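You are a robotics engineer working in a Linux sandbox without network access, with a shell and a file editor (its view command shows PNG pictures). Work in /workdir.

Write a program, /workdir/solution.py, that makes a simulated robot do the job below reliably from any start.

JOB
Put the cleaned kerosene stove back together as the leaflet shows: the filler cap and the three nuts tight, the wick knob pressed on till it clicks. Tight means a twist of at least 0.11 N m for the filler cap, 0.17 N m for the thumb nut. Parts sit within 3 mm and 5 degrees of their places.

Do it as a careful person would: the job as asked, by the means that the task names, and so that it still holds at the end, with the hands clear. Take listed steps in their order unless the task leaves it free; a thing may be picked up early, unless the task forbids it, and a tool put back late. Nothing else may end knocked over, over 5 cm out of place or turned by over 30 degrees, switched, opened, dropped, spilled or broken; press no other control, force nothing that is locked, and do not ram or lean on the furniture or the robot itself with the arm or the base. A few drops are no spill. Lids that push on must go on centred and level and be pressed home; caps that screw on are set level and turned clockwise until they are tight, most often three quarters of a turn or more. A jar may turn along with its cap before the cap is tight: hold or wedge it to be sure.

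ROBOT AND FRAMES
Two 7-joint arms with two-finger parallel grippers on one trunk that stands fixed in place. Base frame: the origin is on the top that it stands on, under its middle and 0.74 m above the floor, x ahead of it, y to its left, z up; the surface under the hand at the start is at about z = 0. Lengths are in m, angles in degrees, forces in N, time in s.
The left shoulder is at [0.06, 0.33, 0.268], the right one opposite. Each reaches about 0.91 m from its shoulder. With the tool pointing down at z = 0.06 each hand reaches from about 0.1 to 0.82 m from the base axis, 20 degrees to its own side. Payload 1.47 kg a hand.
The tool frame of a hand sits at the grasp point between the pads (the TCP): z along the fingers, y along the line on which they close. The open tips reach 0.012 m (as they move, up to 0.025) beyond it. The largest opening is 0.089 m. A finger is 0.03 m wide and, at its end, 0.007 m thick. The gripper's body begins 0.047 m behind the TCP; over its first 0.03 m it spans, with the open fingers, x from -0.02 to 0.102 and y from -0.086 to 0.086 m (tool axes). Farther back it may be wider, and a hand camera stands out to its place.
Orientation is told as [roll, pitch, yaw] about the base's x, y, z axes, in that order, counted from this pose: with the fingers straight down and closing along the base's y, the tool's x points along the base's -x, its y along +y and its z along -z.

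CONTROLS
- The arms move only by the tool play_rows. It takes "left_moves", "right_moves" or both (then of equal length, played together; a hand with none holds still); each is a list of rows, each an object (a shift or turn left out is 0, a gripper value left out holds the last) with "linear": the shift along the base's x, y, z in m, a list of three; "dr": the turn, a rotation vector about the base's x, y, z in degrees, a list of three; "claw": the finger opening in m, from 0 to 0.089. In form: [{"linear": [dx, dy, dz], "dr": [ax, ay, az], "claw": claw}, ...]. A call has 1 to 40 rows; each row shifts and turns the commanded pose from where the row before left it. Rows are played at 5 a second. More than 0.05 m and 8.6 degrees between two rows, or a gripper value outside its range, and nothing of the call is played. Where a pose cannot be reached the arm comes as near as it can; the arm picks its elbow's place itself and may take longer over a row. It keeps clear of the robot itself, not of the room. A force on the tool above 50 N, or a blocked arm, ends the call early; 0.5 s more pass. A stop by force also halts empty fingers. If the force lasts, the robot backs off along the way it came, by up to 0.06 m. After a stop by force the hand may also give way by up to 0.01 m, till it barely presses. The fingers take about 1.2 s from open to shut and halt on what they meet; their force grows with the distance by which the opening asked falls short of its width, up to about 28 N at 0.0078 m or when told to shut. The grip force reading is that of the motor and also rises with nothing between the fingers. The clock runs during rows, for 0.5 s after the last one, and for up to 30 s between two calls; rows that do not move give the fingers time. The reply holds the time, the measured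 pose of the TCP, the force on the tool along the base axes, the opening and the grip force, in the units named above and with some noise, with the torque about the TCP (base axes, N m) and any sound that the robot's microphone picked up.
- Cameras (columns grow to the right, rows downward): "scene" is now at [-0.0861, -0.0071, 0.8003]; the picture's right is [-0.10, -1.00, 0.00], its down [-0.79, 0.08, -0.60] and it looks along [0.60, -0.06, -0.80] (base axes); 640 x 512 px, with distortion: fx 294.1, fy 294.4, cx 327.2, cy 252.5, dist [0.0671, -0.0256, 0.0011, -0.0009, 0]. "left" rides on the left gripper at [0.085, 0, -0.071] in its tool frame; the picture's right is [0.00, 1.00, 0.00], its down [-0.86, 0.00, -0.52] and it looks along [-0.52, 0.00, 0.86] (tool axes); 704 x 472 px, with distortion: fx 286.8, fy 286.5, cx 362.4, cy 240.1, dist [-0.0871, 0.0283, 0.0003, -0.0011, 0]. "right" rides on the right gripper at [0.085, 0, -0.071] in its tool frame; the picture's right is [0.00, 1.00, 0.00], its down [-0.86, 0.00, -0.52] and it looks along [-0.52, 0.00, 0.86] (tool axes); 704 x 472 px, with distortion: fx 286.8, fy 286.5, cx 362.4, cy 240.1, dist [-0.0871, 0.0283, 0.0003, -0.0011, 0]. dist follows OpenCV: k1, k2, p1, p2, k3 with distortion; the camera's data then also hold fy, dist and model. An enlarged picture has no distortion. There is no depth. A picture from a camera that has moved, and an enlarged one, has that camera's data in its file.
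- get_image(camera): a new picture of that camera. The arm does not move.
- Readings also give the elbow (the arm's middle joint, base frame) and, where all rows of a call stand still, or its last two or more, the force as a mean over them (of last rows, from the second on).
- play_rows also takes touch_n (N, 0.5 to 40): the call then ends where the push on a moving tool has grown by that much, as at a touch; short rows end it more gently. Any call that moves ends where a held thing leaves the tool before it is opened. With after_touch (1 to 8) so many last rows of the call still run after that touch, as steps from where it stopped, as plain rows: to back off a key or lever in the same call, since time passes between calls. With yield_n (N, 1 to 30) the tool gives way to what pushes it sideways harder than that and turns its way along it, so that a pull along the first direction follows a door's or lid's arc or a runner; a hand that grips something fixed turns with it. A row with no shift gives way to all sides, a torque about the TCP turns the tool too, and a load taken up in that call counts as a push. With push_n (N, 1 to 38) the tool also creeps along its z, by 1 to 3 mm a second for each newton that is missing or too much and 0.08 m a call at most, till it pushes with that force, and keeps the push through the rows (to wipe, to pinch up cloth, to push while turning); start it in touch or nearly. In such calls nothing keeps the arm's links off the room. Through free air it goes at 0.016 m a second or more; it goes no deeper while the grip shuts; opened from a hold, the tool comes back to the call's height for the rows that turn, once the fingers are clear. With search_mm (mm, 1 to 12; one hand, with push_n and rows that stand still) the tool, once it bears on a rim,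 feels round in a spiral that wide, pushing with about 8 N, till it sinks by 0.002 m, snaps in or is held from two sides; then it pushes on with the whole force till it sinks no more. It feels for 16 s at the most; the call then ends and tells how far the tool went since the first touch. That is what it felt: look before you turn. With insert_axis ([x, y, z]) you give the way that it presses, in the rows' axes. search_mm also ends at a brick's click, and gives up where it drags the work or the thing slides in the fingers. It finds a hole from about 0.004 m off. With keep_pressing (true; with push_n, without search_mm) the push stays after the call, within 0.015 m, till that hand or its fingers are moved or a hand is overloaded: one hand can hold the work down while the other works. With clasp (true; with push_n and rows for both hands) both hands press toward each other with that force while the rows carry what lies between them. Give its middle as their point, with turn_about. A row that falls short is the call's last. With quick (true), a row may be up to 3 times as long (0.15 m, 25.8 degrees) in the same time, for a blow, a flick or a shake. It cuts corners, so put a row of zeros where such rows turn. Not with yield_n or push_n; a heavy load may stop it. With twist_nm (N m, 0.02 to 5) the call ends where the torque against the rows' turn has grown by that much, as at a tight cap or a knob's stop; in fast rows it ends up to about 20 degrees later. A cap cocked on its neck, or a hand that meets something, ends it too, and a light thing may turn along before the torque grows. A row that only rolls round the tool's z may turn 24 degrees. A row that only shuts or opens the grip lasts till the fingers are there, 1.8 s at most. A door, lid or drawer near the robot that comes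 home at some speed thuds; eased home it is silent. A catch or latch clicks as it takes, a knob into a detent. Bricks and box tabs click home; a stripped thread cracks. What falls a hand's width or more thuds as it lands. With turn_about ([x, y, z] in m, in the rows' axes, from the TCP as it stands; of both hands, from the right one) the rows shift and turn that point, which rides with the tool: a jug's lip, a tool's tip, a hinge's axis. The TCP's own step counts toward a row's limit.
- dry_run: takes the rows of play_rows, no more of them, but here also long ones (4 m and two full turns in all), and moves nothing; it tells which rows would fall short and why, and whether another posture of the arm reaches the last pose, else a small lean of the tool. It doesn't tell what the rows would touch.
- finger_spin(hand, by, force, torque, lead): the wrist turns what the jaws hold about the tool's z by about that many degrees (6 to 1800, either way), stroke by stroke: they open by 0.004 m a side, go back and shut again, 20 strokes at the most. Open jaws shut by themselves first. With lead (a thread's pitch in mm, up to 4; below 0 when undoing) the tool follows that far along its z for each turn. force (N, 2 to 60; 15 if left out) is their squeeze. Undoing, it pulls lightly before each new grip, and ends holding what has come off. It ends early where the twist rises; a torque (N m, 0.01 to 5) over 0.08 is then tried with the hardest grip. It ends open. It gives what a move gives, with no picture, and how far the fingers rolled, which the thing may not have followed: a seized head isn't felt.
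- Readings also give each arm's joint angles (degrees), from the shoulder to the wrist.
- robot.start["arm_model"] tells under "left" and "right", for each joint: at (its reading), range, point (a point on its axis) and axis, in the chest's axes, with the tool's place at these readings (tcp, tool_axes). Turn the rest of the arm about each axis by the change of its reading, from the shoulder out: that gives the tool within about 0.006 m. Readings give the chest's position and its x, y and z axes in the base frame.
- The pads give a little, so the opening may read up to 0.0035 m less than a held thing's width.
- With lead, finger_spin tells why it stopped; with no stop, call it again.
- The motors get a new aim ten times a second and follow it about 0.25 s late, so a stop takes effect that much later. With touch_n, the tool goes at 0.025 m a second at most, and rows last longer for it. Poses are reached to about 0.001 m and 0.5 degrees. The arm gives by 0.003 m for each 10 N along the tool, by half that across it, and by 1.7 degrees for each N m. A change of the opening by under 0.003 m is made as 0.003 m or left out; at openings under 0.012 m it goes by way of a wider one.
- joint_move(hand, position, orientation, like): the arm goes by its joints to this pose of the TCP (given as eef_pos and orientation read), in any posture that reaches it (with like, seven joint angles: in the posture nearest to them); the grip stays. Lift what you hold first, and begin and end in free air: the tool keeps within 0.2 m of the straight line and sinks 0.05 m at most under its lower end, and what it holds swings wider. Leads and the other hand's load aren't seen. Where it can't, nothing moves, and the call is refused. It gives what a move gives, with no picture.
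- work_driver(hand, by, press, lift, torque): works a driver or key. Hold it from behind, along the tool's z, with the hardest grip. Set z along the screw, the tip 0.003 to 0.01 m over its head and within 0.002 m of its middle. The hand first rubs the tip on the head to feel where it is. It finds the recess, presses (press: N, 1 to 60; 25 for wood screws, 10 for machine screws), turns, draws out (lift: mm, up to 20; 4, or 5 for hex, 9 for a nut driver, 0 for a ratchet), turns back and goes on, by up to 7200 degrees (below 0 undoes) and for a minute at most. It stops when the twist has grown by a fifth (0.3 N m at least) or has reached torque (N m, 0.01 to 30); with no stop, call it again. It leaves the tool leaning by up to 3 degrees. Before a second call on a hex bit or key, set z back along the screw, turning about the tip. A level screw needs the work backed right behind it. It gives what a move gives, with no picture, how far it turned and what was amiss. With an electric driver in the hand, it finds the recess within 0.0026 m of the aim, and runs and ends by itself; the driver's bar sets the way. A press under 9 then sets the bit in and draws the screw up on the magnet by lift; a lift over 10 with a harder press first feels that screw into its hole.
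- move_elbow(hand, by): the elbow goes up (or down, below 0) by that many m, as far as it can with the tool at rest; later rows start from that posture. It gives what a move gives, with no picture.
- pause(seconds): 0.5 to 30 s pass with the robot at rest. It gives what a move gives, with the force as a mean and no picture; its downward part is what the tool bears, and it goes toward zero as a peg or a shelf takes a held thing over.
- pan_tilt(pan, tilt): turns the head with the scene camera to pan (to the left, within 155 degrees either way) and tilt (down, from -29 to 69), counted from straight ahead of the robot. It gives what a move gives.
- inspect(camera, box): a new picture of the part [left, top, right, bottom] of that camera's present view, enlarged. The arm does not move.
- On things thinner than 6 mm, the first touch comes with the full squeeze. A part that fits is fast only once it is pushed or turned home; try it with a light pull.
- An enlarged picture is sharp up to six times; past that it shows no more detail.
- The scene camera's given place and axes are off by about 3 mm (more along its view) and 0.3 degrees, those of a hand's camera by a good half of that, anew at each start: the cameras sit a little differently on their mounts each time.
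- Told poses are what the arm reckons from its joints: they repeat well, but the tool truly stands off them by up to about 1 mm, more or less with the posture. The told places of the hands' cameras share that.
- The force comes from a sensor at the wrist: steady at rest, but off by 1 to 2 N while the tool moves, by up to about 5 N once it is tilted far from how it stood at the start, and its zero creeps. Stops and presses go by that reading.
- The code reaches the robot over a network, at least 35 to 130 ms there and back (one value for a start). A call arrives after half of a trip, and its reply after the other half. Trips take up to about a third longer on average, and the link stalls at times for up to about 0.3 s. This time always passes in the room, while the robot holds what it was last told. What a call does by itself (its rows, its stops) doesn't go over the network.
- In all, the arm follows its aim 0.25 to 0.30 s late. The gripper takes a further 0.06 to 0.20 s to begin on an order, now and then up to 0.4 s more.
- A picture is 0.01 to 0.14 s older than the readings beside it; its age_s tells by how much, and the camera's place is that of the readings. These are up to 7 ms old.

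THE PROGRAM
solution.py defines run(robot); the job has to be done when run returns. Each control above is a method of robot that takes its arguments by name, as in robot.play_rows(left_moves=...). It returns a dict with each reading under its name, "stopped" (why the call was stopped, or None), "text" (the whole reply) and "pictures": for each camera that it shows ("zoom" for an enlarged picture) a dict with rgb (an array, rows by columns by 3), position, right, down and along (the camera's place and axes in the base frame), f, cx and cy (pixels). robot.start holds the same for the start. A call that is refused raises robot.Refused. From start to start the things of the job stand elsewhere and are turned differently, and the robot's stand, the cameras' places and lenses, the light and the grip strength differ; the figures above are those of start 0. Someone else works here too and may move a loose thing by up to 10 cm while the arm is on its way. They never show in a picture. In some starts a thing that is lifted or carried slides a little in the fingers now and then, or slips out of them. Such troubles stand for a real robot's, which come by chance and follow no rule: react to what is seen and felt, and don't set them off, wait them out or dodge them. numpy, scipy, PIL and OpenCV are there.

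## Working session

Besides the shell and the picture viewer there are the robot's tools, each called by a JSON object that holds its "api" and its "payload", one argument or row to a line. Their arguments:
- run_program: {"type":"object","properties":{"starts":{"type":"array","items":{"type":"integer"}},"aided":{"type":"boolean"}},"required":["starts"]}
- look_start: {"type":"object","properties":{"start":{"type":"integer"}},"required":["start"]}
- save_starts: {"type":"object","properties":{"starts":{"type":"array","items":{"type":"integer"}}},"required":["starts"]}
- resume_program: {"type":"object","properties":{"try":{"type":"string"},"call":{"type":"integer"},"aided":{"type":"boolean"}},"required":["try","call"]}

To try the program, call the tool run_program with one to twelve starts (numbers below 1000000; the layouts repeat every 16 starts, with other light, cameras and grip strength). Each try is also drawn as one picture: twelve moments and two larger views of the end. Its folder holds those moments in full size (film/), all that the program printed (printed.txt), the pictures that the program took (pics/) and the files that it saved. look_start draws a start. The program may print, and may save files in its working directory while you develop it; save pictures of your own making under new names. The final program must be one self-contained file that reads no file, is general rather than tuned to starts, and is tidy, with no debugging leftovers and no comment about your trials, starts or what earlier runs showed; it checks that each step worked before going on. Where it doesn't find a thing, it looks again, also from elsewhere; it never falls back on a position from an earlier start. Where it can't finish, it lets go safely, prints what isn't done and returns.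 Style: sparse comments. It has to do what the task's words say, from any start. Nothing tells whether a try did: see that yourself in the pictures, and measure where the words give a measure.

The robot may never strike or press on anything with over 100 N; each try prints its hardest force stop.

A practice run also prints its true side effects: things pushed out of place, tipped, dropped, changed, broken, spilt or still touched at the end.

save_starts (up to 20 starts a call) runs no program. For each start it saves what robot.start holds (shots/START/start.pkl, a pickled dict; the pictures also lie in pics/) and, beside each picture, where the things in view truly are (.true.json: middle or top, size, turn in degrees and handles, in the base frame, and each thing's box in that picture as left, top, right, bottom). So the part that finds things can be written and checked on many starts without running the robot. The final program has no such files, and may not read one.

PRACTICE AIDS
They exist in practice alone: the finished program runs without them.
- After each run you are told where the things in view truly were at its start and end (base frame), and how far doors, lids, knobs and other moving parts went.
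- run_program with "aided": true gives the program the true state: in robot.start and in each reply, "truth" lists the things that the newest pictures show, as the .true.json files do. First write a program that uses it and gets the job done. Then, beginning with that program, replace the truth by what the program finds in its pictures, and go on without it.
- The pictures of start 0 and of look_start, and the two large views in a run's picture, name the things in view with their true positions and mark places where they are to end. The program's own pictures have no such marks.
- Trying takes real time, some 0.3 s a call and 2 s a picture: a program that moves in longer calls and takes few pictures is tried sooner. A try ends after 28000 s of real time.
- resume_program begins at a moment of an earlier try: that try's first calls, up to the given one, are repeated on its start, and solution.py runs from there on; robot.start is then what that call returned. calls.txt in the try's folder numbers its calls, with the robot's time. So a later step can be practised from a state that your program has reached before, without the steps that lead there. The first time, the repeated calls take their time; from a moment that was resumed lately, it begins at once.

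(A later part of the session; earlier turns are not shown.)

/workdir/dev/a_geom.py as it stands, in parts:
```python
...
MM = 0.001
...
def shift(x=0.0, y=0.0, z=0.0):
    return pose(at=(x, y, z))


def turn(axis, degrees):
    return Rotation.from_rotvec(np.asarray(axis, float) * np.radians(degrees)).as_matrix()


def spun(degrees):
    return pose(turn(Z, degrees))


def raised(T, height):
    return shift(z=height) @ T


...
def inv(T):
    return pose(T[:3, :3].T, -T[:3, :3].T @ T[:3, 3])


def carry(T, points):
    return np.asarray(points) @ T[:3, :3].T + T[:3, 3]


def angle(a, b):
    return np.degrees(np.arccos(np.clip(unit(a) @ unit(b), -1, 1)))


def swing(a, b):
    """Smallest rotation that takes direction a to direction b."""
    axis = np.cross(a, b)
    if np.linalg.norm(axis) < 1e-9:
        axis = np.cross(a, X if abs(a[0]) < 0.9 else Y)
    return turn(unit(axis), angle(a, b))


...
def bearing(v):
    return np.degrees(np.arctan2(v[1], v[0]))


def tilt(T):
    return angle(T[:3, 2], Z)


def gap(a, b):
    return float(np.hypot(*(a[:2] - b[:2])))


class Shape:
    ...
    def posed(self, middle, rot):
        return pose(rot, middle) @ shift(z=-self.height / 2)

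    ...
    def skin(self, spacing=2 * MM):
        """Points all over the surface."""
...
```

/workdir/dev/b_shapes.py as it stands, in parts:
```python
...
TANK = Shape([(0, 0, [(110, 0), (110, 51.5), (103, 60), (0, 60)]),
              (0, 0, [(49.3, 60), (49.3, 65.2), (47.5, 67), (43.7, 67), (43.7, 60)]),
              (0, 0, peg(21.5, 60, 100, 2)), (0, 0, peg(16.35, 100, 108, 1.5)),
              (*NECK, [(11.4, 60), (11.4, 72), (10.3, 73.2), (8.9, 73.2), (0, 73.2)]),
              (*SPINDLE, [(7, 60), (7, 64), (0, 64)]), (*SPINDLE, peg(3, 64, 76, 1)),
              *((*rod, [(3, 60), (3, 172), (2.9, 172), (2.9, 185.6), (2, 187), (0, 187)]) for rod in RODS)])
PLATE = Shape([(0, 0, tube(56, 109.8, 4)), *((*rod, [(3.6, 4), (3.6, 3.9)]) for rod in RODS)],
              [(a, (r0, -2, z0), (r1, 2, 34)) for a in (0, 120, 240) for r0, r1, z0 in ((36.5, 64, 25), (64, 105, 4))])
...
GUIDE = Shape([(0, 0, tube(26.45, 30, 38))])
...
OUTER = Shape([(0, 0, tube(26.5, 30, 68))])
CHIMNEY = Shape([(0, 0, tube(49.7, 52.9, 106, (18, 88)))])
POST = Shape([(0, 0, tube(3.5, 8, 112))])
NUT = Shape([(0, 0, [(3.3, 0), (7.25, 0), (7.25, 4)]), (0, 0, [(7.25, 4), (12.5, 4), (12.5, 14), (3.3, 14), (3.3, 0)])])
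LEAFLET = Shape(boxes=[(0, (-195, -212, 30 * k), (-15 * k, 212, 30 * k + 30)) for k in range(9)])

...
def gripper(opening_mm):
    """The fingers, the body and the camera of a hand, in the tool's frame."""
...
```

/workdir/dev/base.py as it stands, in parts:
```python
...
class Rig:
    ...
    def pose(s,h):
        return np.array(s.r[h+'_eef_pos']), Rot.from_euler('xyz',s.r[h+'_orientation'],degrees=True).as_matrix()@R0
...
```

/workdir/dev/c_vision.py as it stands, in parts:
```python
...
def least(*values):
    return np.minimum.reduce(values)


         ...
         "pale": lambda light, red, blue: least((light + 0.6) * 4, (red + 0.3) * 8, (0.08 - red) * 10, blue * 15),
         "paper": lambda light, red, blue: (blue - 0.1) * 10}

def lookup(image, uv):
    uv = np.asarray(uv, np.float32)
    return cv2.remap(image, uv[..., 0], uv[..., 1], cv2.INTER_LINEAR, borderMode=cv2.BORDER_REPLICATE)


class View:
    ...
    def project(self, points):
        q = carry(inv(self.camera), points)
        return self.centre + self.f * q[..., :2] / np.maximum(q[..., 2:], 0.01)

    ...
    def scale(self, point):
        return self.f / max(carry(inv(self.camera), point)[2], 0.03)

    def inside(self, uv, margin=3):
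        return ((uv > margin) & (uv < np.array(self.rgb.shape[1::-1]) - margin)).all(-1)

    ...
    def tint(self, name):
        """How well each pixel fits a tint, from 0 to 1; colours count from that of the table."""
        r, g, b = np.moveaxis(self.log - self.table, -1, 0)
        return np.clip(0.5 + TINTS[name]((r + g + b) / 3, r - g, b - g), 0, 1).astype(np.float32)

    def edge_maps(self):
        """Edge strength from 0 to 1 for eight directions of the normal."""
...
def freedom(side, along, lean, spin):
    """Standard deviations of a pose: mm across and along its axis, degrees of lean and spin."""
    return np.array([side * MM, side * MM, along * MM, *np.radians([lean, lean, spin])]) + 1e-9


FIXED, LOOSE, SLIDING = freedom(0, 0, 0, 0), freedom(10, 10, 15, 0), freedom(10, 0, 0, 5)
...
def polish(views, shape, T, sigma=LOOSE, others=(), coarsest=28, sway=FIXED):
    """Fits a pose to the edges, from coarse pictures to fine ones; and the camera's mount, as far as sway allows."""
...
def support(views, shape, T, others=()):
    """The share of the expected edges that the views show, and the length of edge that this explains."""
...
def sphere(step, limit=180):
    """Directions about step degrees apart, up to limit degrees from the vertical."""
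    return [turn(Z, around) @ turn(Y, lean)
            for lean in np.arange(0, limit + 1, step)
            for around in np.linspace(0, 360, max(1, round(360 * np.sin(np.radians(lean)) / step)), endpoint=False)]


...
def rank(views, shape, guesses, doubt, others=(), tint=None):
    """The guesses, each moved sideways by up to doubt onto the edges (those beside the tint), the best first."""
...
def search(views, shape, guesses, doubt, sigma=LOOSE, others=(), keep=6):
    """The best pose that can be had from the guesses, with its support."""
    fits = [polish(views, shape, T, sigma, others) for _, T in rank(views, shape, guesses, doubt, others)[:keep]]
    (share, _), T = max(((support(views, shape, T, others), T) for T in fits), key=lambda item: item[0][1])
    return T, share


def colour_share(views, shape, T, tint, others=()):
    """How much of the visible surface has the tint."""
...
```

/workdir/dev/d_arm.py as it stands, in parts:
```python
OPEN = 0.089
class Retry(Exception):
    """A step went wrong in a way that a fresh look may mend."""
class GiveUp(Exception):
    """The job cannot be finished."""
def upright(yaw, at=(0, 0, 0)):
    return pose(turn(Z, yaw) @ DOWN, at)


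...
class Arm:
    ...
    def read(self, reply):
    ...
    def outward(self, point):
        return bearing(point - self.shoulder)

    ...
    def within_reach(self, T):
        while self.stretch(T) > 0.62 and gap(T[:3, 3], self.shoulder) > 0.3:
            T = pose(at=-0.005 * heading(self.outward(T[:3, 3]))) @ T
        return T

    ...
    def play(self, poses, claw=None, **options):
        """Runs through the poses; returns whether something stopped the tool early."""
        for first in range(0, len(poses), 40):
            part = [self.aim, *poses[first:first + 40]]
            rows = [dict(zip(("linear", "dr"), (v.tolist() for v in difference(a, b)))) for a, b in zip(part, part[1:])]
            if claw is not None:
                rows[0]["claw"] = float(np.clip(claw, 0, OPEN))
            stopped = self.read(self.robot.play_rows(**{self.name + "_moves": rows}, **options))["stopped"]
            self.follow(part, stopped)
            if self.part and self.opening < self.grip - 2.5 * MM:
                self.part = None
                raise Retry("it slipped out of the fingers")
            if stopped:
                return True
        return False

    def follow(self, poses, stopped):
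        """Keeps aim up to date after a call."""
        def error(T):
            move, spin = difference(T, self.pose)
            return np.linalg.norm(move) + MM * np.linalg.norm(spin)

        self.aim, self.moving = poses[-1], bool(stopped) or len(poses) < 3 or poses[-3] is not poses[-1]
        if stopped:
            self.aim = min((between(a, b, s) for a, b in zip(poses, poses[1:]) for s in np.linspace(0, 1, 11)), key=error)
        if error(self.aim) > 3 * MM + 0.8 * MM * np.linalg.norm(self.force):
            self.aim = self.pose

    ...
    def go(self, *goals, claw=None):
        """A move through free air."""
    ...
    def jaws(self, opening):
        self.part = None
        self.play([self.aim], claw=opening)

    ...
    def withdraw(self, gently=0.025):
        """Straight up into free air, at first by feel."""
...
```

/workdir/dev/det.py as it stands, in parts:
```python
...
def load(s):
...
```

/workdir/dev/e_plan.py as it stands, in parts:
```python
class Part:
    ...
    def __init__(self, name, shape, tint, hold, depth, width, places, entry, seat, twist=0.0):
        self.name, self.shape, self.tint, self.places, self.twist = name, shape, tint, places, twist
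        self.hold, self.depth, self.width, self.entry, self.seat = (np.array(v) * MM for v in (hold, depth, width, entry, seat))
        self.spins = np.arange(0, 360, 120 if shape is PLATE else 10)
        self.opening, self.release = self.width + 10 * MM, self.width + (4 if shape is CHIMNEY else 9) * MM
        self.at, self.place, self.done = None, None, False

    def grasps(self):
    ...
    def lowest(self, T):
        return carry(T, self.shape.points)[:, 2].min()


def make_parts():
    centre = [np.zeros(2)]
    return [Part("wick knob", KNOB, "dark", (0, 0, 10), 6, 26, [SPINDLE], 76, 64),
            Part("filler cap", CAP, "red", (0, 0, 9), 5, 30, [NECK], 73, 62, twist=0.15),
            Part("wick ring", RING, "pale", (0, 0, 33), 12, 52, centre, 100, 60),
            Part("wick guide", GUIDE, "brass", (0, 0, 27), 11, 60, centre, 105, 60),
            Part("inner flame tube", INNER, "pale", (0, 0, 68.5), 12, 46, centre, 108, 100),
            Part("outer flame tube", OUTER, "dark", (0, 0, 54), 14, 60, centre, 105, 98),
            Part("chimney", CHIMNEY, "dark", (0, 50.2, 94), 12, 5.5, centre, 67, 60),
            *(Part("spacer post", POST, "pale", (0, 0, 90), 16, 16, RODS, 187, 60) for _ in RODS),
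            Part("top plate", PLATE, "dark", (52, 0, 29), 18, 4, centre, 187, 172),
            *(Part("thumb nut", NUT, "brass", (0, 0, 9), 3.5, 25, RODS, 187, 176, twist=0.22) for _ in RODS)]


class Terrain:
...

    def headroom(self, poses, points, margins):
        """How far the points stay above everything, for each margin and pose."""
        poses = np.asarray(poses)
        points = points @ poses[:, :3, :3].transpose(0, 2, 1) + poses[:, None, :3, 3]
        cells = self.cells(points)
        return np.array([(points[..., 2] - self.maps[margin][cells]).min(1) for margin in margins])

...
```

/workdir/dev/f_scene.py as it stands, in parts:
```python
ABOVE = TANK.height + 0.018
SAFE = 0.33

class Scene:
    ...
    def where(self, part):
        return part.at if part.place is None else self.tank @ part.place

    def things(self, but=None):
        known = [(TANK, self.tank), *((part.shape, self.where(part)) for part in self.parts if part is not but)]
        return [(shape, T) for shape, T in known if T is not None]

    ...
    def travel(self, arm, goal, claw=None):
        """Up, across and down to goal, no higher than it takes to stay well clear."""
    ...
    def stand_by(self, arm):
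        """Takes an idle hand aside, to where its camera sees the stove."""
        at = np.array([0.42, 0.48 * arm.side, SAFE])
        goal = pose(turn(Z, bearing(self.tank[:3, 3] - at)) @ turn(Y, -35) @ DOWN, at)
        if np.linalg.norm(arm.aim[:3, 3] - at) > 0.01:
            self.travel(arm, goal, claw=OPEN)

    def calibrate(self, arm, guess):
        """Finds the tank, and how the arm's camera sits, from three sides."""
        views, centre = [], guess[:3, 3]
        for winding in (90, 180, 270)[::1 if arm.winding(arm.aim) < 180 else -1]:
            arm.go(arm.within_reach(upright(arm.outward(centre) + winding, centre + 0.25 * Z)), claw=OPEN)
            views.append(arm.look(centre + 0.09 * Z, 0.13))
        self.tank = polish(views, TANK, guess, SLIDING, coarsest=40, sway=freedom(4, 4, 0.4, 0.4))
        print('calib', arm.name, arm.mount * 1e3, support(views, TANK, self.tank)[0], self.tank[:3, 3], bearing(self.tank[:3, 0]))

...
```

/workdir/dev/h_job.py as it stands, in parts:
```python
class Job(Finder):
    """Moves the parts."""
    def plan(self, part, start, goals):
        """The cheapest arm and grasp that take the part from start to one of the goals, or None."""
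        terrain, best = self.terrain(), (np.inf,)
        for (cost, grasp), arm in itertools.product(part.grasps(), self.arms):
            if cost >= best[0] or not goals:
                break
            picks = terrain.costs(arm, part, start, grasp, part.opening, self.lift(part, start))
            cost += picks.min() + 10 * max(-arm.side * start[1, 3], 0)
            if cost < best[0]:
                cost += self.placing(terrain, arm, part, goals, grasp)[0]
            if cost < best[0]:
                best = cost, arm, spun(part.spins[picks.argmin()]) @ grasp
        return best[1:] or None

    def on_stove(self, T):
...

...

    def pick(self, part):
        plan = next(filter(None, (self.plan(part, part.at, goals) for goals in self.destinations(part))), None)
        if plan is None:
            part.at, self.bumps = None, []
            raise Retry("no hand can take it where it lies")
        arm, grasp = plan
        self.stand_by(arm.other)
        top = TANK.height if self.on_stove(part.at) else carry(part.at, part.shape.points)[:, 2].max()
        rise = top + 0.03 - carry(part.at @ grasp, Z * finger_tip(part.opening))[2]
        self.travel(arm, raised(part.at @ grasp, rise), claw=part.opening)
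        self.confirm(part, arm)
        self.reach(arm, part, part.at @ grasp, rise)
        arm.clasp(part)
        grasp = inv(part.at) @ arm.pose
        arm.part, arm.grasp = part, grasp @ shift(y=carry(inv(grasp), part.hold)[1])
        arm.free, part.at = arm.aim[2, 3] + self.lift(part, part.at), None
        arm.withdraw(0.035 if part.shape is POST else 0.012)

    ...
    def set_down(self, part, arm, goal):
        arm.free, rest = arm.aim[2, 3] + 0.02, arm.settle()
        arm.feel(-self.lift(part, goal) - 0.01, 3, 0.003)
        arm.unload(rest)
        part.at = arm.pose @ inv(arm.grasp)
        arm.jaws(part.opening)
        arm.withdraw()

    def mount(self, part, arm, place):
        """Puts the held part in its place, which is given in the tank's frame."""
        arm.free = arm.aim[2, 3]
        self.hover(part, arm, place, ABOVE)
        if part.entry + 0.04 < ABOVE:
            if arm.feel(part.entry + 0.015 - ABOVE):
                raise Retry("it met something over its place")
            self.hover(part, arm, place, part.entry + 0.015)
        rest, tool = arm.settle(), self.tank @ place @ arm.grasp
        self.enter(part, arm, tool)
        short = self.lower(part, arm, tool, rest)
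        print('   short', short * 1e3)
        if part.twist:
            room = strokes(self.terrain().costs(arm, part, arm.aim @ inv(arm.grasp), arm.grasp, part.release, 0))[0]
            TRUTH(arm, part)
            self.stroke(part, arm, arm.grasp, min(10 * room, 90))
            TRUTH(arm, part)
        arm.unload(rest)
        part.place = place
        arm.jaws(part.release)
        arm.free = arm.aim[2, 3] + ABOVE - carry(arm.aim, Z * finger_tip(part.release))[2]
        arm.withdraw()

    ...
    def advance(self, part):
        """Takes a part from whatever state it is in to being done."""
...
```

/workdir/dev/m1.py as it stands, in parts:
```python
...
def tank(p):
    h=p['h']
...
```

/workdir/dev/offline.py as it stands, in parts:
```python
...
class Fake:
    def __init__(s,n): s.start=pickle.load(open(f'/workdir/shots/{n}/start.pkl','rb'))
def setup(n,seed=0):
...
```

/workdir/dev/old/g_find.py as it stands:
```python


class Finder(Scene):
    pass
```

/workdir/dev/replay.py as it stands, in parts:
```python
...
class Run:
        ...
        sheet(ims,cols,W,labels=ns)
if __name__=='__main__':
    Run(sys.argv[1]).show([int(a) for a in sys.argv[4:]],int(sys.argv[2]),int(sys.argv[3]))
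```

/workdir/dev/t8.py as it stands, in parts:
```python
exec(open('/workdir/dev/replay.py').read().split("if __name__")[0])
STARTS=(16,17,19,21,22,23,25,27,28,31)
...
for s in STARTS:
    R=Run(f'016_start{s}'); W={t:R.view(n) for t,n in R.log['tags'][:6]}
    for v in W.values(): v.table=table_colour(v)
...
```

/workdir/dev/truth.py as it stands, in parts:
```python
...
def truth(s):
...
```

View /workdir/pics/a.png

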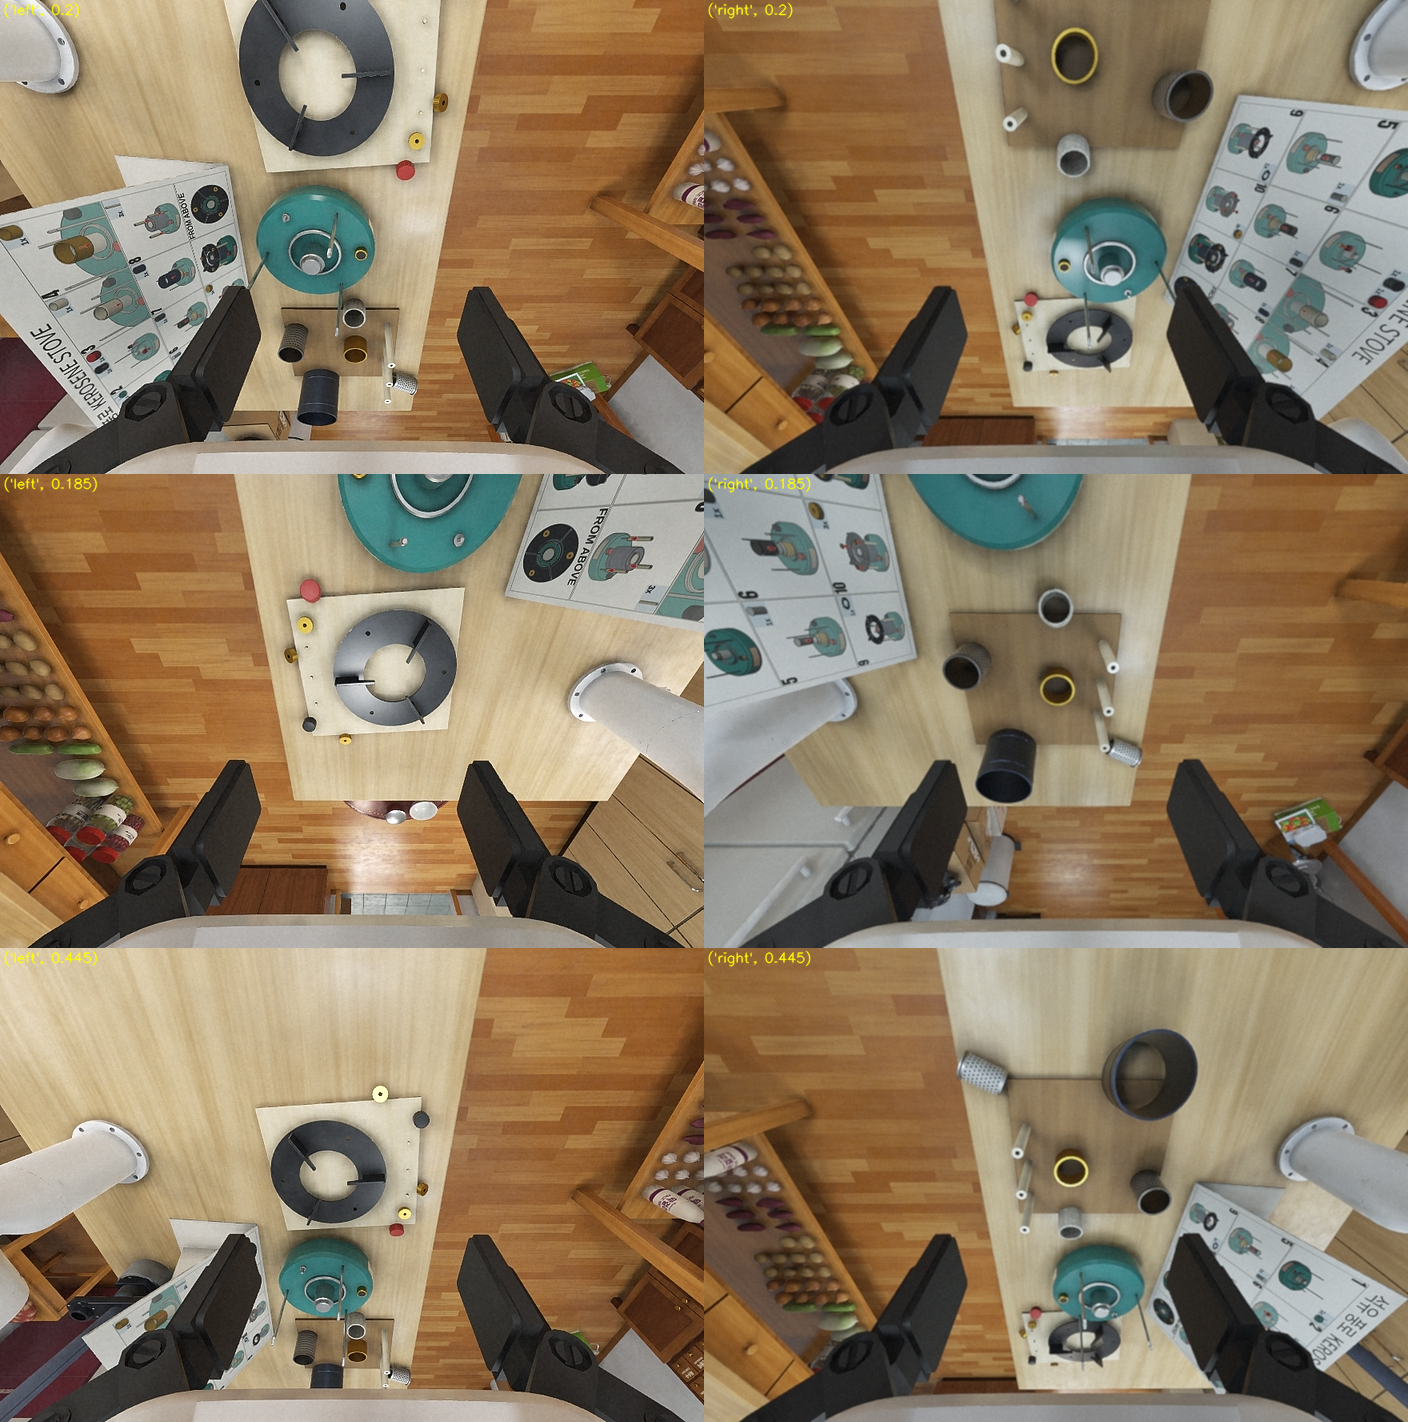

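```bash
cd /workdir/dev; printf '\n\nclass Finder(Scene):\n    pass\n' >> g_find.py; python3 t8.py
```

```text
Traceback (most recent call last):
  File "/workdir/dev/t8.py", line 9, in <module>
    t=[t for t in R.log['truth'] if 'leaflet' in t['name']][0]
      ~~~~~~~~~~~~~~~~~~~~~~~~~~~~~~~~~~~~~~~~~~~~~~~~~~~~~^^^
IndexError: list index out of range
```

```bash
cd /workdir/dev; cat truth.py; sed -i "s/    t=\[t for t in R.log\['truth'\] if 'leaflet' in t\['name'\]\]\[0\]/    from truth import truth; t=([t for t in truth(s%16) if 'leaflet' in t['name']]+[dict(yaw=90,centre=[0.2,0,0])])[0]/" t8.py; python3 t8.py
```

```text
import json,glob
def truth(s):
    out=[]
    for c in ('scene','left','right'):
        for t in json.load(open(f'/workdir/shots/{s}/pics/000_{c}.true.json'))['things']:
            if not any(o['name']==t['name'] and o['centre']==t['centre'] for o in out): out.append(t)
    return out
16 leaflet [ -5. -12.] 1.2 tank [0. 1.] [-0.7 -0.3] -0.0 [[0.764, 3.4], [0.736, 3.187], [0.727, 3.123]] 9
17 leaflet [-7. 10.] 0.7 tank [-3. -4.] [-0.3 -0.6] -0.5 [[0.758, 3.46], [0.724, 3.226], [0.722, 3.198]] 8
19 leaflet [9. 0.] -4.9 tank [1. 0.] [-0.6 -2. ] -0.1 [[0.721, 3.169], [0.686, 2.895], [0.679, 2.845]] 8
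21 leaflet [ -3. -63.] -1.0 tank [-1. -2.] [ 0.4 -1.3] 0.4 [[0.757, 3.47], [0.716, 3.173], [0.706, 3.096]] 9
22 leaflet [-6. -3.] 0.4 tank [-4. -7.] [-1.3 -2.3] 0.7 [[0.695, 2.963], [0.666, 2.742], [0.666, 2.747]] 9
23 leaflet [-7.  4.] -0.6 tank [-1.  1.] [-0.8  2. ] 0.1 [[0.739, 3.307], [0.699, 2.997], [0.697, 2.985]] 9
25 leaflet [ 15. -50.] -9.9 tank [-2.  1.] [ 0.1 -1.6] 0.1 [[0.633, 2.535], [0.603, 2.327], [0.597, 2.261]] 9
27 leaflet [-8. -2.] -0.0 tank [-2.  4.] [-0.9 -0.1] -0.3 [[0.711, 3.011], [0.678, 2.759], [0.67, 2.697]] 9
28 leaflet [11. 12.] 19.9 tank [-3. -1.] [-2.6 -0.6] -0.2 [[0.656, 2.744], [0.62, 2.464], [0.612, 2.395]] 9
31 leaflet [  1. -61.] -1.6 tank [ 1. -4.] [-2.3  0.2] 0.5 [[0.639, 2.597], [0.609, 2.363], [0.602, 2.31]] 9
```

View /workdir/pics/a.png

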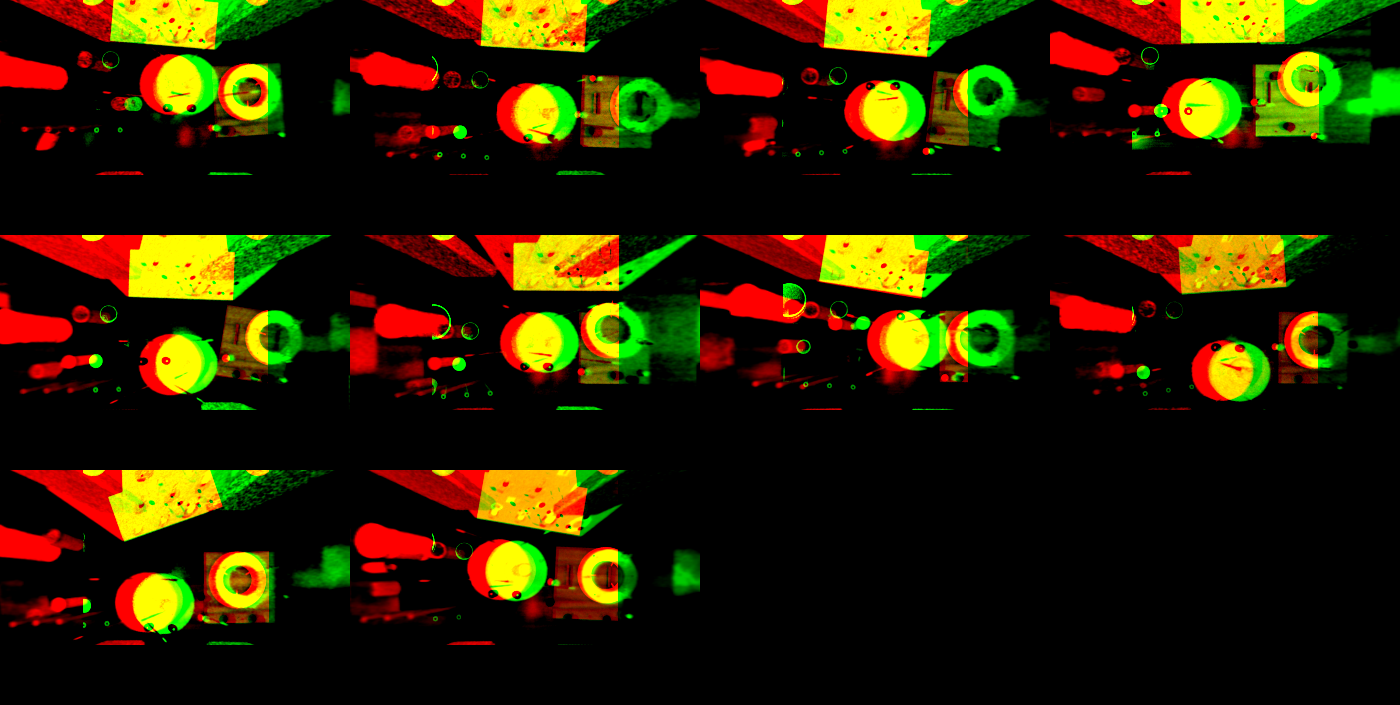

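```bash
cd /workdir/dev; cat > g_find.py <<'E'


CELL = 4 * MM
GRID = np.stack(np.meshgrid(np.arange(0.1, 0.8, CELL), np.arange(-0.7, 0.7, CELL), [0], indexing="ij"), -1)[:, :, 0]
LYING = [turn(Z, a) @ turn(Y, 90) for a in range(0, 180, 20)]
WORK = np.array([0.53, 0.0, 0.0])
LIKELY, SURE = 0.4, 0.6


def from_above(view, image):
    """An image of the view as a map of the table top."""
    uv = view.project(GRID)
    return lookup(image, uv) * view.inside(uv)


def table_colour(view):
    uv = view.project(GRID[50:135])
    colours = lookup(view.log, uv)[view.inside(uv)]
    r, g, b = colours.T
    wood = (r - g > 0.02) & (r - g < 0.25) & (g - b > 0.08)
    colours = colours[wood] if wood.mean() > 0.05 else colours
    return np.median(colours[colours.mean(1) >= np.percentile(colours.mean(1), 40)], 0)


def leaflet_foot(views):
    """The pose of the middle of the leaflet's lower edge."""
    paper = sum(from_above(view, view.tint("paper")) for view in views)
    window, fits = GRID[:121, :121] - GRID[60, 60], []
    for yaw in range(-45, 46):
        x, y, _ = np.moveaxis(window @ turn(Z, yaw), -1, 0)
        kernel = (np.abs(x) < 0.02) * (np.abs(y) < 0.232) * np.where((x < 0) & (np.abs(y) < 0.212), 1.0, -1.0)
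        score = cv2.filter2D(paper, -1, kernel)
        fits.append((score.max(), pose(turn(Z, yaw), GRID[np.unravel_index(score.argmax(), score.shape)])))
    return max(fits, key=lambda fit: fit[0])[1]


class Finder(Scene):
    """Looks for the things on the table."""

    def __init__(self, robot):
        super().__init__(robot)
        self.bare = np.zeros(GRID.shape[:2], bool)

    def overview(self, arm):
        view = arm.look()
        view.table = arm.table = table_colour(view)
        return view

    def survey(self):
        for dx in (0, -0.06, 0.05):
            for arm in self.arms:
                arm.go(upright(180 + 90 * arm.side, WORK + [dx, 0.2 * arm.side, HIGH]), claw=OPEN)
            views = [self.overview(arm) for arm in self.arms]
            self.leaflet = leaflet_foot(views)
            if self.find_tank(views, shift(*WORK), 0.2, 180):
                break
        else:
            raise GiveUp("the tank is nowhere to be seen")
        self.stand_by(self.arms[1])
        scans = []
        for arm in self.arms:
            self.calibrate(arm)
            scans.append(self.scan(arm, WORK + 0.315 * arm.side * Y))
        for shape in sorted({part.shape for part in self.parts}, key=lambda shape: -shape.size):
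            self.identify([part for part in self.parts if part.shape is shape], scans)

    def scan(self, arm, centre, height=HIGH):
        """Two views down on the table round a point, from opposite sides."""
        views = []
        for way in (-arm.side, arm.side):
            self.travel(arm, arm.within_reach(upright(180 + 90 * way, centre + [0, 0.13 * way, height])), claw=OPEN)
            views.append(self.overview(arm))
            rough = cv2.dilate(views[-1].edge_maps().max(0), np.ones((3, 3)))
            self.bare |= from_above(views[-1], views[-1].tint("wood") * (rough < 0.45)) > 0.5
        return arm, views, centre

    def taken(self, part, T):
        """Whether a thing that is known already accounts for a part seen at T."""
        return any(np.linalg.norm(shape.middle(known) - part.shape.middle(T)) < 0.7 * min(shape.size, part.shape.size)
                   and (shape is part.shape or not self.on_stove(known)) for shape, known in self.things(part))

    def seeds(self, part, scans, rots):
        """Rough poses at which the part may lie, the likeliest first, with the scans that show them."""
        terrain, ranked, seeds = self.terrain(), [], []
        for scan in scans:
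            _, views, centre = scan
            cells = np.array([centre + [x, y, 0] for x in np.arange(-0.23, 0.22, 0.04) for y in np.arange(-0.3, 0.33, 0.04)])
            cells[:, 2] = [terrain.height(cell) * self.on_stove(pose(at=cell)) + 5 * MM for cell in cells]
            guesses = [part.shape.posed(cell + Z * part.stature(rot) / 2, rot) for cell in cells for rot in rots]
            ranked += [(*item, scan) for item in rank(views, part.shape, guesses, 0.022, [(TANK, self.tank)], part.tint)]
        for _, T, scan in sorted(ranked, key=lambda item: -item[0])[:200]:
            apart = all(gap(part.shape.middle(T), part.shape.middle(other)) > max(part.shape.radius, 0.02) for other, _ in seeds)
            if apart and not self.taken(part, T):
                seeds.append((T, scan))
        return seeds

    def identify(self, parts, scans):
        """Gives parts of one kind the best of the poses that an enlarged picture bears out."""
        part, fits = parts[0], []
        for rots in ([np.eye(3)], LYING)[:1 if part.shape is PLATE else 2]:
            for seed, (arm, views, _) in self.seeds(part, scans, rots)[:len(parts) + 3]:
                middle = part.shape.middle(seed)
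                views = [arm.look(middle, 1.5 * part.shape.size + 0.015), views[0]]
                T, share = self.fit(part, views, middle)
                tinted = colour_share(views, part.shape, T, part.tint, self.near(middle, part))
                print('   cand', part.name, middle, '->', part.shape.middle(T), round(tilt(T)), round(share, 2), round(tinted, 2))
                if share > LIKELY and tinted > 0.3 and -8 * MM < part.lowest(T) < 0.025 + 0.2 * self.on_stove(T):
                    fits.append((share, T))
                if self.assign(parts, fits) > SURE:
                    return

    def assign(self, parts, fits):
        """Hands out the best fits; returns the support of the poorest that was needed."""
        for part in parts:
            part.at, part.doubtful = None, True
        waiting = list(parts)
        for share, T in sorted(fits, key=lambda fit: -fit[0]):
            if not self.taken(waiting[0], T):
                part = waiting.pop(0)
                part.at, part.doubtful = T, share < SURE or tilt(T) > 0.01
                if not waiting:
                    return share
        return 0

    def find(self, part):
        """Looks for a part that has gone, first near where it was last seen."""
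        last = WORK if part.last is None else part.last * [1, 1, 0]
        sides = sorted((WORK + 0.315 * side * Y for side in (1, -1)), key=lambda centre: gap(centre, last))
        near = np.clip(last, [0.45, -0.35, 0], [0.58, 0.35, 0])
        for centre, height in ((near, HIGH), (sides[0] - 0.06 * X, 0.35), (WORK, 0.37), (sides[1], HIGH), (sides[0] + 0.04 * X, 0.3)):
            arm = self.arms[int(centre[1] < 0)]
            self.stand_by(arm.other)
            self.identify([part], [self.scan(arm, centre, height)])
            if part.at is not None:
                return
        raise GiveUp(f"the {part.name} is nowhere to be seen")

    def free_spots(self, part):
        """Upright poses on bare table, clear of everything, the roomiest first."""
        terrain = self.terrain()
        clear = self.bare & (terrain.maps[16][terrain.cells(GRID)] < MM) & (GRID[..., 0] > 0.3) & (np.abs(GRID[..., 1]) < 0.6)
        room = np.minimum(ndimage.distance_transform_edt(ndimage.binary_closing(clear)) * CELL, part.shape.size + 0.04)
        score, spots = np.where(room > part.shape.radius + 5 * MM, room - 0.03 * np.linalg.norm(GRID - WORK, axis=2), -1), []
        while len(spots) < 8 and score.max() > -1:
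            spots.append(pose(at=GRID[np.unravel_index(score.argmax(), score.shape)]))
            score[np.linalg.norm(GRID - spots[-1][:3, 3], axis=2) < 0.08] = -1
        return spots
E
python3 - <<'E'
import re
def sub(f,a,b,n=1):
    s=open(f).read(); assert a in s,(f,a); open(f,'w').write(s.replace(a,b,n))
sub('c_vision.py','''         "paper": lambda''','''         "wood": lambda light, red, blue: least((light + 0.45) * 5, (0.07 - abs(red)) * 20, (0.1 - abs(blue)) * 15),
         "paper": lambda''')
sub('e_plan.py','''        self.at, self.place, self.done = None, None, False
''','''        self.at = self.place = self.last = None
        self.doubtful = self.done = False
''')
sub('e_plan.py','''        return carry(T, self.shape.points)[:, 2].min()
''','''        return carry(T, self.shape.points)[:, 2].min()

    def stature(self, rot):
        return np.ptp(self.shape.points @ rot[2])

    def tidied(self, T):
        """The pose upright if it nearly is; a round part's x axis in the plane of its lean."""
        axis, middle = T[:3, 2], self.shape.middle(T)
        if self.shape is PLATE:
            return pose(swing(axis, Z) @ T[:3, :3], T[:3, 3]) if tilt(T) < 1.2 else T
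        axis = -axis if self.shape in REVERSIBLE and axis[2] < 0 else axis
        return self.shape.posed(middle, turn(Z, bearing(axis)) @ turn(Y, angle(axis, Z) * (angle(axis, Z) > 3)))

    def lose(self, point):
        self.at, self.place, self.last = None, None, point
''')
sub('e_plan.py','''    def headroom(self''','''    def height(self, point):
        return self.maps[2][self.cells(point)]

    def headroom(self''')
sub('b_shapes.py','''LEAFLET = Shape''','''REVERSIBLE = GUIDE, OUTER, CHIMNEY, POST
LEAFLET = Shape''')
sub('d_arm.py','''        if error(self.aim) > 3 * MM + 0.8 * MM * np.linalg.norm(self.force):''','''        if "measured" in (stopped or "") or error(self.aim) > 3 * MM + 0.8 * MM * np.linalg.norm(self.force):''')
sub('d_arm.py','''                self.part = None
                raise Retry("it slipped''','''                self.part.lose(self.pose[:3, 3])
                self.part = None
                raise Retry("it slipped''')
s=open('f_scene.py').read()
s=s.replace('SAFE = 0.33','SAFE, HIGH = 0.33, 0.40')
s=s[:s.index('    def calibrate(')]+'''    def circle(self, arm, point, half, height, back):
        """Enlarged pictures of a point from three sides, the hand that far above it and back from it."""
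        views, terrain = [], self.terrain()
        points = np.vstack([shape.skin(10 * MM) for shape in gripper(round(OPEN / MM))])
        for winding in (90, 180, 270)[::1 if arm.winding(arm.aim) < 180 else -1]:
            T = upright(arm.outward(point) + winding, point + height * Z) @ shift(x=back)
            while terrain.headroom([arm.within_reach(T)], points, [16]).min() < 0.03:
                T = raised(T, 0.02)
            self.travel(arm, arm.within_reach(T), claw=OPEN)
            views.append(arm.look(point, half))
        return views

    def find_tank(self, views, guess, distance, spin):
        """Looks for the tank within that distance and turn of a guess; returns whether it is there."""
        offsets = itertools.product(np.arange(-distance, distance + 0.01, 0.04), repeat=2)
        found = rank(views, TANK, [shift(*xy) @ guess for xy in offsets], 0.025)[0][1]
        T = polish(views, TANK, pose(guess[:3, :3], found[:3, 3] * [1, 1, 0]), freedom(10, 0, 0, 0))
        T = max((T @ spun(a) for a in range(-spin, spin, 3)), key=lambda T: support(views, TANK, T)[1])
        T = polish(views, TANK, T, SLIDING)
        share = support(views, TANK, T)[0]
        print('   find_tank', T[:3, 3], bearing(T[:3, 0]), share)
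        if share > (0.4 if self.tank is None else support(views, TANK, self.tank)[0] + 0.05):
            self.tank = T
        return self.tank is T

    def calibrate(self, arm):
        """Measures the tank, and how the arm's camera sits."""
        views = self.circle(arm, self.tank[:3, 3] + 0.09 * Z, 0.13, 0.16, 0)
        if support(views, TANK, polish(views, TANK, self.tank, SLIDING))[0] < 0.3:
            self.find_tank(views[-1:], self.tank, 0.12, 60)
            views = self.circle(arm, self.tank[:3, 3] + 0.09 * Z, 0.13, 0.16, 0)
        T = polish(views, TANK, self.tank, SLIDING, coarsest=40, sway=freedom(4, 4, 0.4, 0.4))
        self.tank = max((T @ spun(a) for a in (0, 120, 240)), key=lambda T: support(views, TANK, T)[1])
        print('calib', arm.name, arm.mount * 1e3, support(views, TANK, self.tank)[0], self.tank[:3, 3], bearing(self.tank[:3, 0]))

    def fit(self, part, views, middle):
        """The pose of a part whose middle is about known, and its support."""
        shape, others = part.shape, self.near(middle, part)
        rots = [turn(Z, a) for a in range(0, 120, 6)] if shape is PLATE else sphere(15, 90 if shape in REVERSIBLE else 180)
        T, share = search(views, shape, [shape.posed(middle, rot) for rot in rots], 0.008 + 0.2 * shape.size,
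                          freedom(10, 10, 15, 10 * (shape is PLATE)), others, 8)
        return part.tidied(T), share

    def study(self, part):
        """Makes sure of a part's pose from three sides."""
        middle = part.shape.middle(part.at)
        arm = self.arms[int(middle[1] < 0)]
        self.stand_by(arm.other)
        T, share = self.fit(part, self.circle(arm, middle, 1.3 * part.shape.size + 0.01, 0.08 + part.shape.size, 0.05), middle)
        print('   study', middle, round(tilt(part.at)), '->', part.shape.middle(T), round(tilt(T), 1), round(share, 2))
        if share < 0.35:
            part.lose(middle)
            raise Retry("it is no longer there")
        part.at, part.doubtful = T, False

    def confirm(self, part, arm):
        """Checks from close by that the part still lies where it was seen, and refines its pose."""
        middle = part.shape.middle(part.at)
        views, others = [arm.look(middle, 1.4 * part.shape.size + 0.005)], self.near(middle, part)
        spin = 5 * (part.shape is PLATE)
        T = polish(views, part.shape, part.at, freedom(3, 1, 0, spin) if tilt(part.at) < 0.01 else freedom(2, 2, 1, spin), others)
        if support(views, part.shape, T, others)[0] < 0.3:
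            part.lose(middle)
            raise Retry("it is no longer there")
        part.at = T

    def track(self, arm):
        """Measures the tank again, as it slides easily."""
        views, others = [arm.look(self.tank[:3, 3] + 0.1 * Z, 0.14)], self.near(self.tank[:3, 3])[1:]
        if arm.part:
            others.append((arm.part.shape, arm.pose @ inv(arm.grasp)))
        T = polish(views, TANK, self.tank, freedom(5, 0, 0, 2), others, coarsest=40)
        if support(views, TANK, T, others)[0] < 0.22 and self.find_tank([arm.look(), arm.other.look()], self.tank, 0.12, 60):
            raise Retry("the tank has moved")
        self.tank = T
        return views[0]

    def sight(self, arm, target):
        """Measures the tank, and the part in the hand over its target, from two sides."""
        part, shape, wide = arm.part, arm.part.shape, self.track(arm)
        held = arm.pose @ inv(arm.grasp)
        points = np.vstack([carry(held, shape.points), target])
        centre = (points.min(0) + points.max(0)) / 2
        half = np.linalg.norm(points - centre, axis=1).max()
        own, side = arm.look(shape.middle(held), 1.2 * shape.size + 0.015), arm.other.look(centre, half + 0.04)
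        stove = self.near(target)
        others = [*stove[1:], (shape, held)]
        self.tank = polish([wide, own], TANK, self.tank, freedom(2, 0, 0, 1), others, coarsest=100)
        side.mount = side.mount.copy()
        polish([side], TANK, self.tank, FIXED, others, coarsest=100, sway=freedom(3, 0, 0, 0))
        lever = part.hold[2] * np.array([0.08, 0.02, 0, 0, 0, 0])
        sigma = np.r_[3 * MM, 1.5 * MM, 3 * MM, np.radians([1.0, 4.0, 1.5 * (shape is PLATE)]) + 1e-9] + lever
        T = polish([own, side], shape, held, sigma, stove)
        if support([own], shape, T, stove)[0] < 0.35:
            turned = [held @ pose(turn(Y, a), part.hold) @ pose(at=-part.hold) for a in range(-48, 49, 6)]
            wider = polish([own, side], shape, rank([own, side], shape, turned, 0.012, stove)[0][1], 3 * sigma, stove)
            T = max(T, wider, key=lambda T: support([own, side], shape, T, stove)[0])
        arm.grasp = inv(T) @ arm.pose
        if angle(T[:3, 2], held[:3, 2]) > 12:
            raise Retry("it has turned in the fingers")

    def examine(self, part, arm):
        """Checks from two sides that the part sits in its place."""
        seat = self.where(part)
        middle = part.shape.middle(seat)
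        views, others = [a.look(middle, 1.2 * part.shape.size + 0.02) for a in (arm, arm.other)], self.near(middle, part)
        T = polish(views, part.shape, seat, freedom(3, 6, 5, 0), others)
        print('   examine', (inv(seat) @ T)[:3, 3] * 1e3, round(tilt(T), 1), support(views, part.shape, T, others)[0], support(views, part.shape, seat, others)[0])
'''
open('f_scene.py','w').write(s)
sub('h_job.py','best = cost, arm, spun(part.spins[picks.argmin()]) @ grasp','best = cost, arm, start @ spun(part.spins[picks.argmin()]), grasp')
sub('h_job.py','"""The cheapest arm and grasp that take','"""The cheapest arm, spin of the part\'s frame and grasp that take')
sub('h_job.py','''    def pick(self, part):
        plan =''','''    def pick(self, part):
        if part.doubtful:
            self.study(part)
        plan =''')
sub('h_job.py','''            part.at, self.bumps = None, []
''','''            part.lose(part.at[:3, 3])
            self.bumps = []
''')
sub('h_job.py','arm, grasp = plan\n','arm, part.at, grasp = plan\n')
sub('h_job.py','''        part.at = arm.pose @ inv(arm.grasp)
''','''        part.at, part.doubtful = arm.pose @ inv(arm.grasp), True
''')
sub('h_job.py','''        if part.twist:
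            room = strokes''','''        if part.shape is NUT:
            room = strokes''')
s=open('h_job.py').read()
s+='''
    def recover(self):
        """Brings the hands back into free air."""
        for arm in self.arms:
            if arm.free and not arm.part:
                arm.jaws(arm.opening + 8 * MM)
            arm.withdraw()

    def install(self, part):
        for _ in range(6):
            try:
                self.recover()
                self.advance(part)
                part.done = True
                return
            except Retry as trouble:
                print(f"{part.name}: {trouble}")
        raise GiveUp(f"the {part.name} failed six times")
'''
open('h_job.py','w').write(s)
E
cat > t9.py <<'E'
exec(open('/workdir/dev/replay.py').read().split("if __name__")[0])
from truth import truth
STARTS=(16,17,19,21,22,23,25,27,28,31)
class Fake:
    def __init__(s,n): s.start=pickle.load(open(f'/workdir/shots/{n}/start.pkl','rb'))
import builtins
def play(s,verbose):
    R=Run(f'016_start{s}'); W={t:R.view(n) for t,n in R.log['tags'][:6]}
    for v in W.values(): v.table=table_colour(v)
    job=Job(Fake(0)); views=[W[('left',0.2)],W[('right',0.2)]]
    job.leaflet=leaflet_foot(views); job.find_tank(views,shift(*WORK),0.2,180)
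    t=([t for t in truth(s%16) if 'leaflet' in t['name']]+[None])[0]
    if t: d=inv(pose(turn(Z,t['yaw']-90),(*t['centre'][:2],0))@shift(x=0.097))@job.leaflet; print('leaflet',(d[:2,3]*1e3).round(),round(bearing(d[:3,0])))
    zooms=[R.view(n) for _,n in R.log['tags'][6:]]; scans=[]
    for arm in job.arms:
        vs=[v for k,v in W.items() if k[0]==arm.name]; m=np.zeros(6)
        for v in vs+[z for z in zooms if z.arm==arm.name]: v.mount=m
        polish(vs,TANK,job.tank,freedom(0.3,0,0,1),coarsest=40,sway=freedom(4,4,0.2,0.2))
        def look(p,half,arm=arm):
            zs=[z for z in zooms if z.arm==arm.name and z.inside(z.project(p),0.4*half*z.scale(p))]
            z=max(zs,key=lambda z:z.f) if zs else W[(arm.name,0.445)]
            z.table=W[(arm.name,0.445)].table; return z
        arm.look=look
        vs=[W[(arm.name,0.185)],W[(arm.name,0.445)]]
        for v in vs: job.bare|=from_above(v,v.tint('wood')*(cv2.dilate(v.edge_maps().max(0),np.ones((3,3)))<0.45))>0.5
        scans.append((arm,vs,WORK+0.315*arm.side*Y))
    for shape in sorted({part.shape for part in job.parts}, key=lambda shape: -shape.size):
        job.identify([part for part in job.parts if part.shape is shape], scans)
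    line=[]
    for p in job.parts:
        if p.at is None: line.append(p.name+' MISSING'); continue
        t=min((t for t in R.log['truth'] if p.name in t['name']),key=lambda t:np.linalg.norm(p.shape.middle(p.at)-t['centre']))
        e=(p.shape.middle(p.at)-t['centre'])*1e3
        if np.linalg.norm(e)>4 or abs(tilt(p.at)-t['tilt'])>4: line.append(f"{p.name} e{e.round()} t{tilt(p.at):.0f}/{t['tilt']}")
    print('RESULT',s,line,flush=True)
    im=np.dstack([job.bare*200]*3).astype(np.uint8); ter=job.terrain(); im[ter.maps[2][ter.cells(GRID)]>MM]=(255,0,0)
    for T in job.free_spots(job.parts[4]): cv2.circle(im,(int((T[1,3]+0.7)/CELL),int((T[0,3]-0.1)/CELL)),4,(0,255,0),-1)
    cv2.imwrite(f'/workdir/pics/bare{s}.png',im[::-1,::-1,::-1])
for s in STARTS[int(sys.argv[1])::2]:
    t0=time.time(); play(s,1); print('time',time.time()-t0)
E
export OMP_NUM_THREADS=1 OPENBLAS_NUM_THREADS=1; (timeout 560 python3 t9.py 0 > o0 2>&1 &) ; timeout 560 python3 t9.py 1 > o1 2>&1; sleep 10; grep -hv cand o0 o1; grep -c cand o0 o1
```

```text
   find_tank [ 0.4463  0.0127 -0.    ] 0.9736734420941812 0.7637739975111232
leaflet [-4.  4.] 0
RESULT 16 ['inner flame tube e[-211.  452.   61.] t103/87', 'thumb nut e[0. 1. 1.] t12/17']
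time 99.36455798149109
   find_tank [0.5394 0.034  0.    ] -173.13423372903932 0.7214514299220607
RESULT 19 ['inner flame tube e[-3.  2.  4.] t87/87']
time 101.21042776107788
   find_tank [ 0.6067  0.0117 -0.    ] -99.28012661773687 0.6950883120798748
leaflet [-4. -5.] 0
RESULT 22 []
time 70.2476692199707
   find_tank [0.5211 0.1104 0.    ] 168.1444964671387 0.6327515252874198
RESULT 25 ['wick ring e[ 1.  3. -6.] t0/0', 'wick guide e[ 1.  6. -7.] t13/13', 'inner flame tube e[ -2.   7. -11.] t3/0', 'outer flame tube e[-1.  4. -6.] t0/0', 'chimney e[-1.  1. -4.] t7/6', 'spacer post e[ 2.  2. -6.] t0/0', 'spacer post e[ 3.  4. -5.] t0/0', 'spacer post e[ 2.  6. -6.] t0/0']
time 71.9950213432312
   find_tank [ 0.6184 -0.0736 -0.    ] 14.783531019715838 0.6563981942318737
RESULT 28 ['wick ring e[ 2.  3. -5.] t0/0', 'inner flame tube e[ 0.  2. -4.] t0/0', 'thumb nut e[ 0.  1. -1.] t47/39']
time 72.41151714324951
   find_tank [0.5487 0.0394 0.    ] 7.448307993817268 0.7576925325442008
leaflet [-3.  5.] 1
RESULT 17 ['wick ring e[ 3.  2. -5.] t0/0', 'inner flame tube e[ 1.  2. -4.] t0/0', 'thumb nut e[1. 0. 0.] t43/39']
time 68.71491265296936
   find_tank [ 0.5314 -0.0853  0.    ] -83.6272583847125 0.7571781346420798
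leaflet [-6. -1.] 0
RESULT 21 []
time 66.99643111228943
   find_tank [ 0.5272  0.048  -0.    ] -6.917769372833036 0.7383030247953081
leaflet [-5.  0.] -1
RESULT 23 []
time 67.46917271614075
   find_tank [ 0.6301  0.0189 -0.    ] -172.2816116872423 0.7110995292244408
leaflet [-6. -0.] 0
RESULT 27 ['spacer post e[-194.  393.  -58.] t90/0', 'thumb nut e[ -59. -465.   23.] t105/0']
time 138.26337838172913
   find_tank [ 0.4997 -0.0628 -0.    ] -5.518185190952184 0.639040487708222
leaflet [-5. -5.] 0
RESULT 31 ['inner flame tube e[ 13. 530.  81.] t109/87']
time 108.91855311393738
o0:86
o1:95
```

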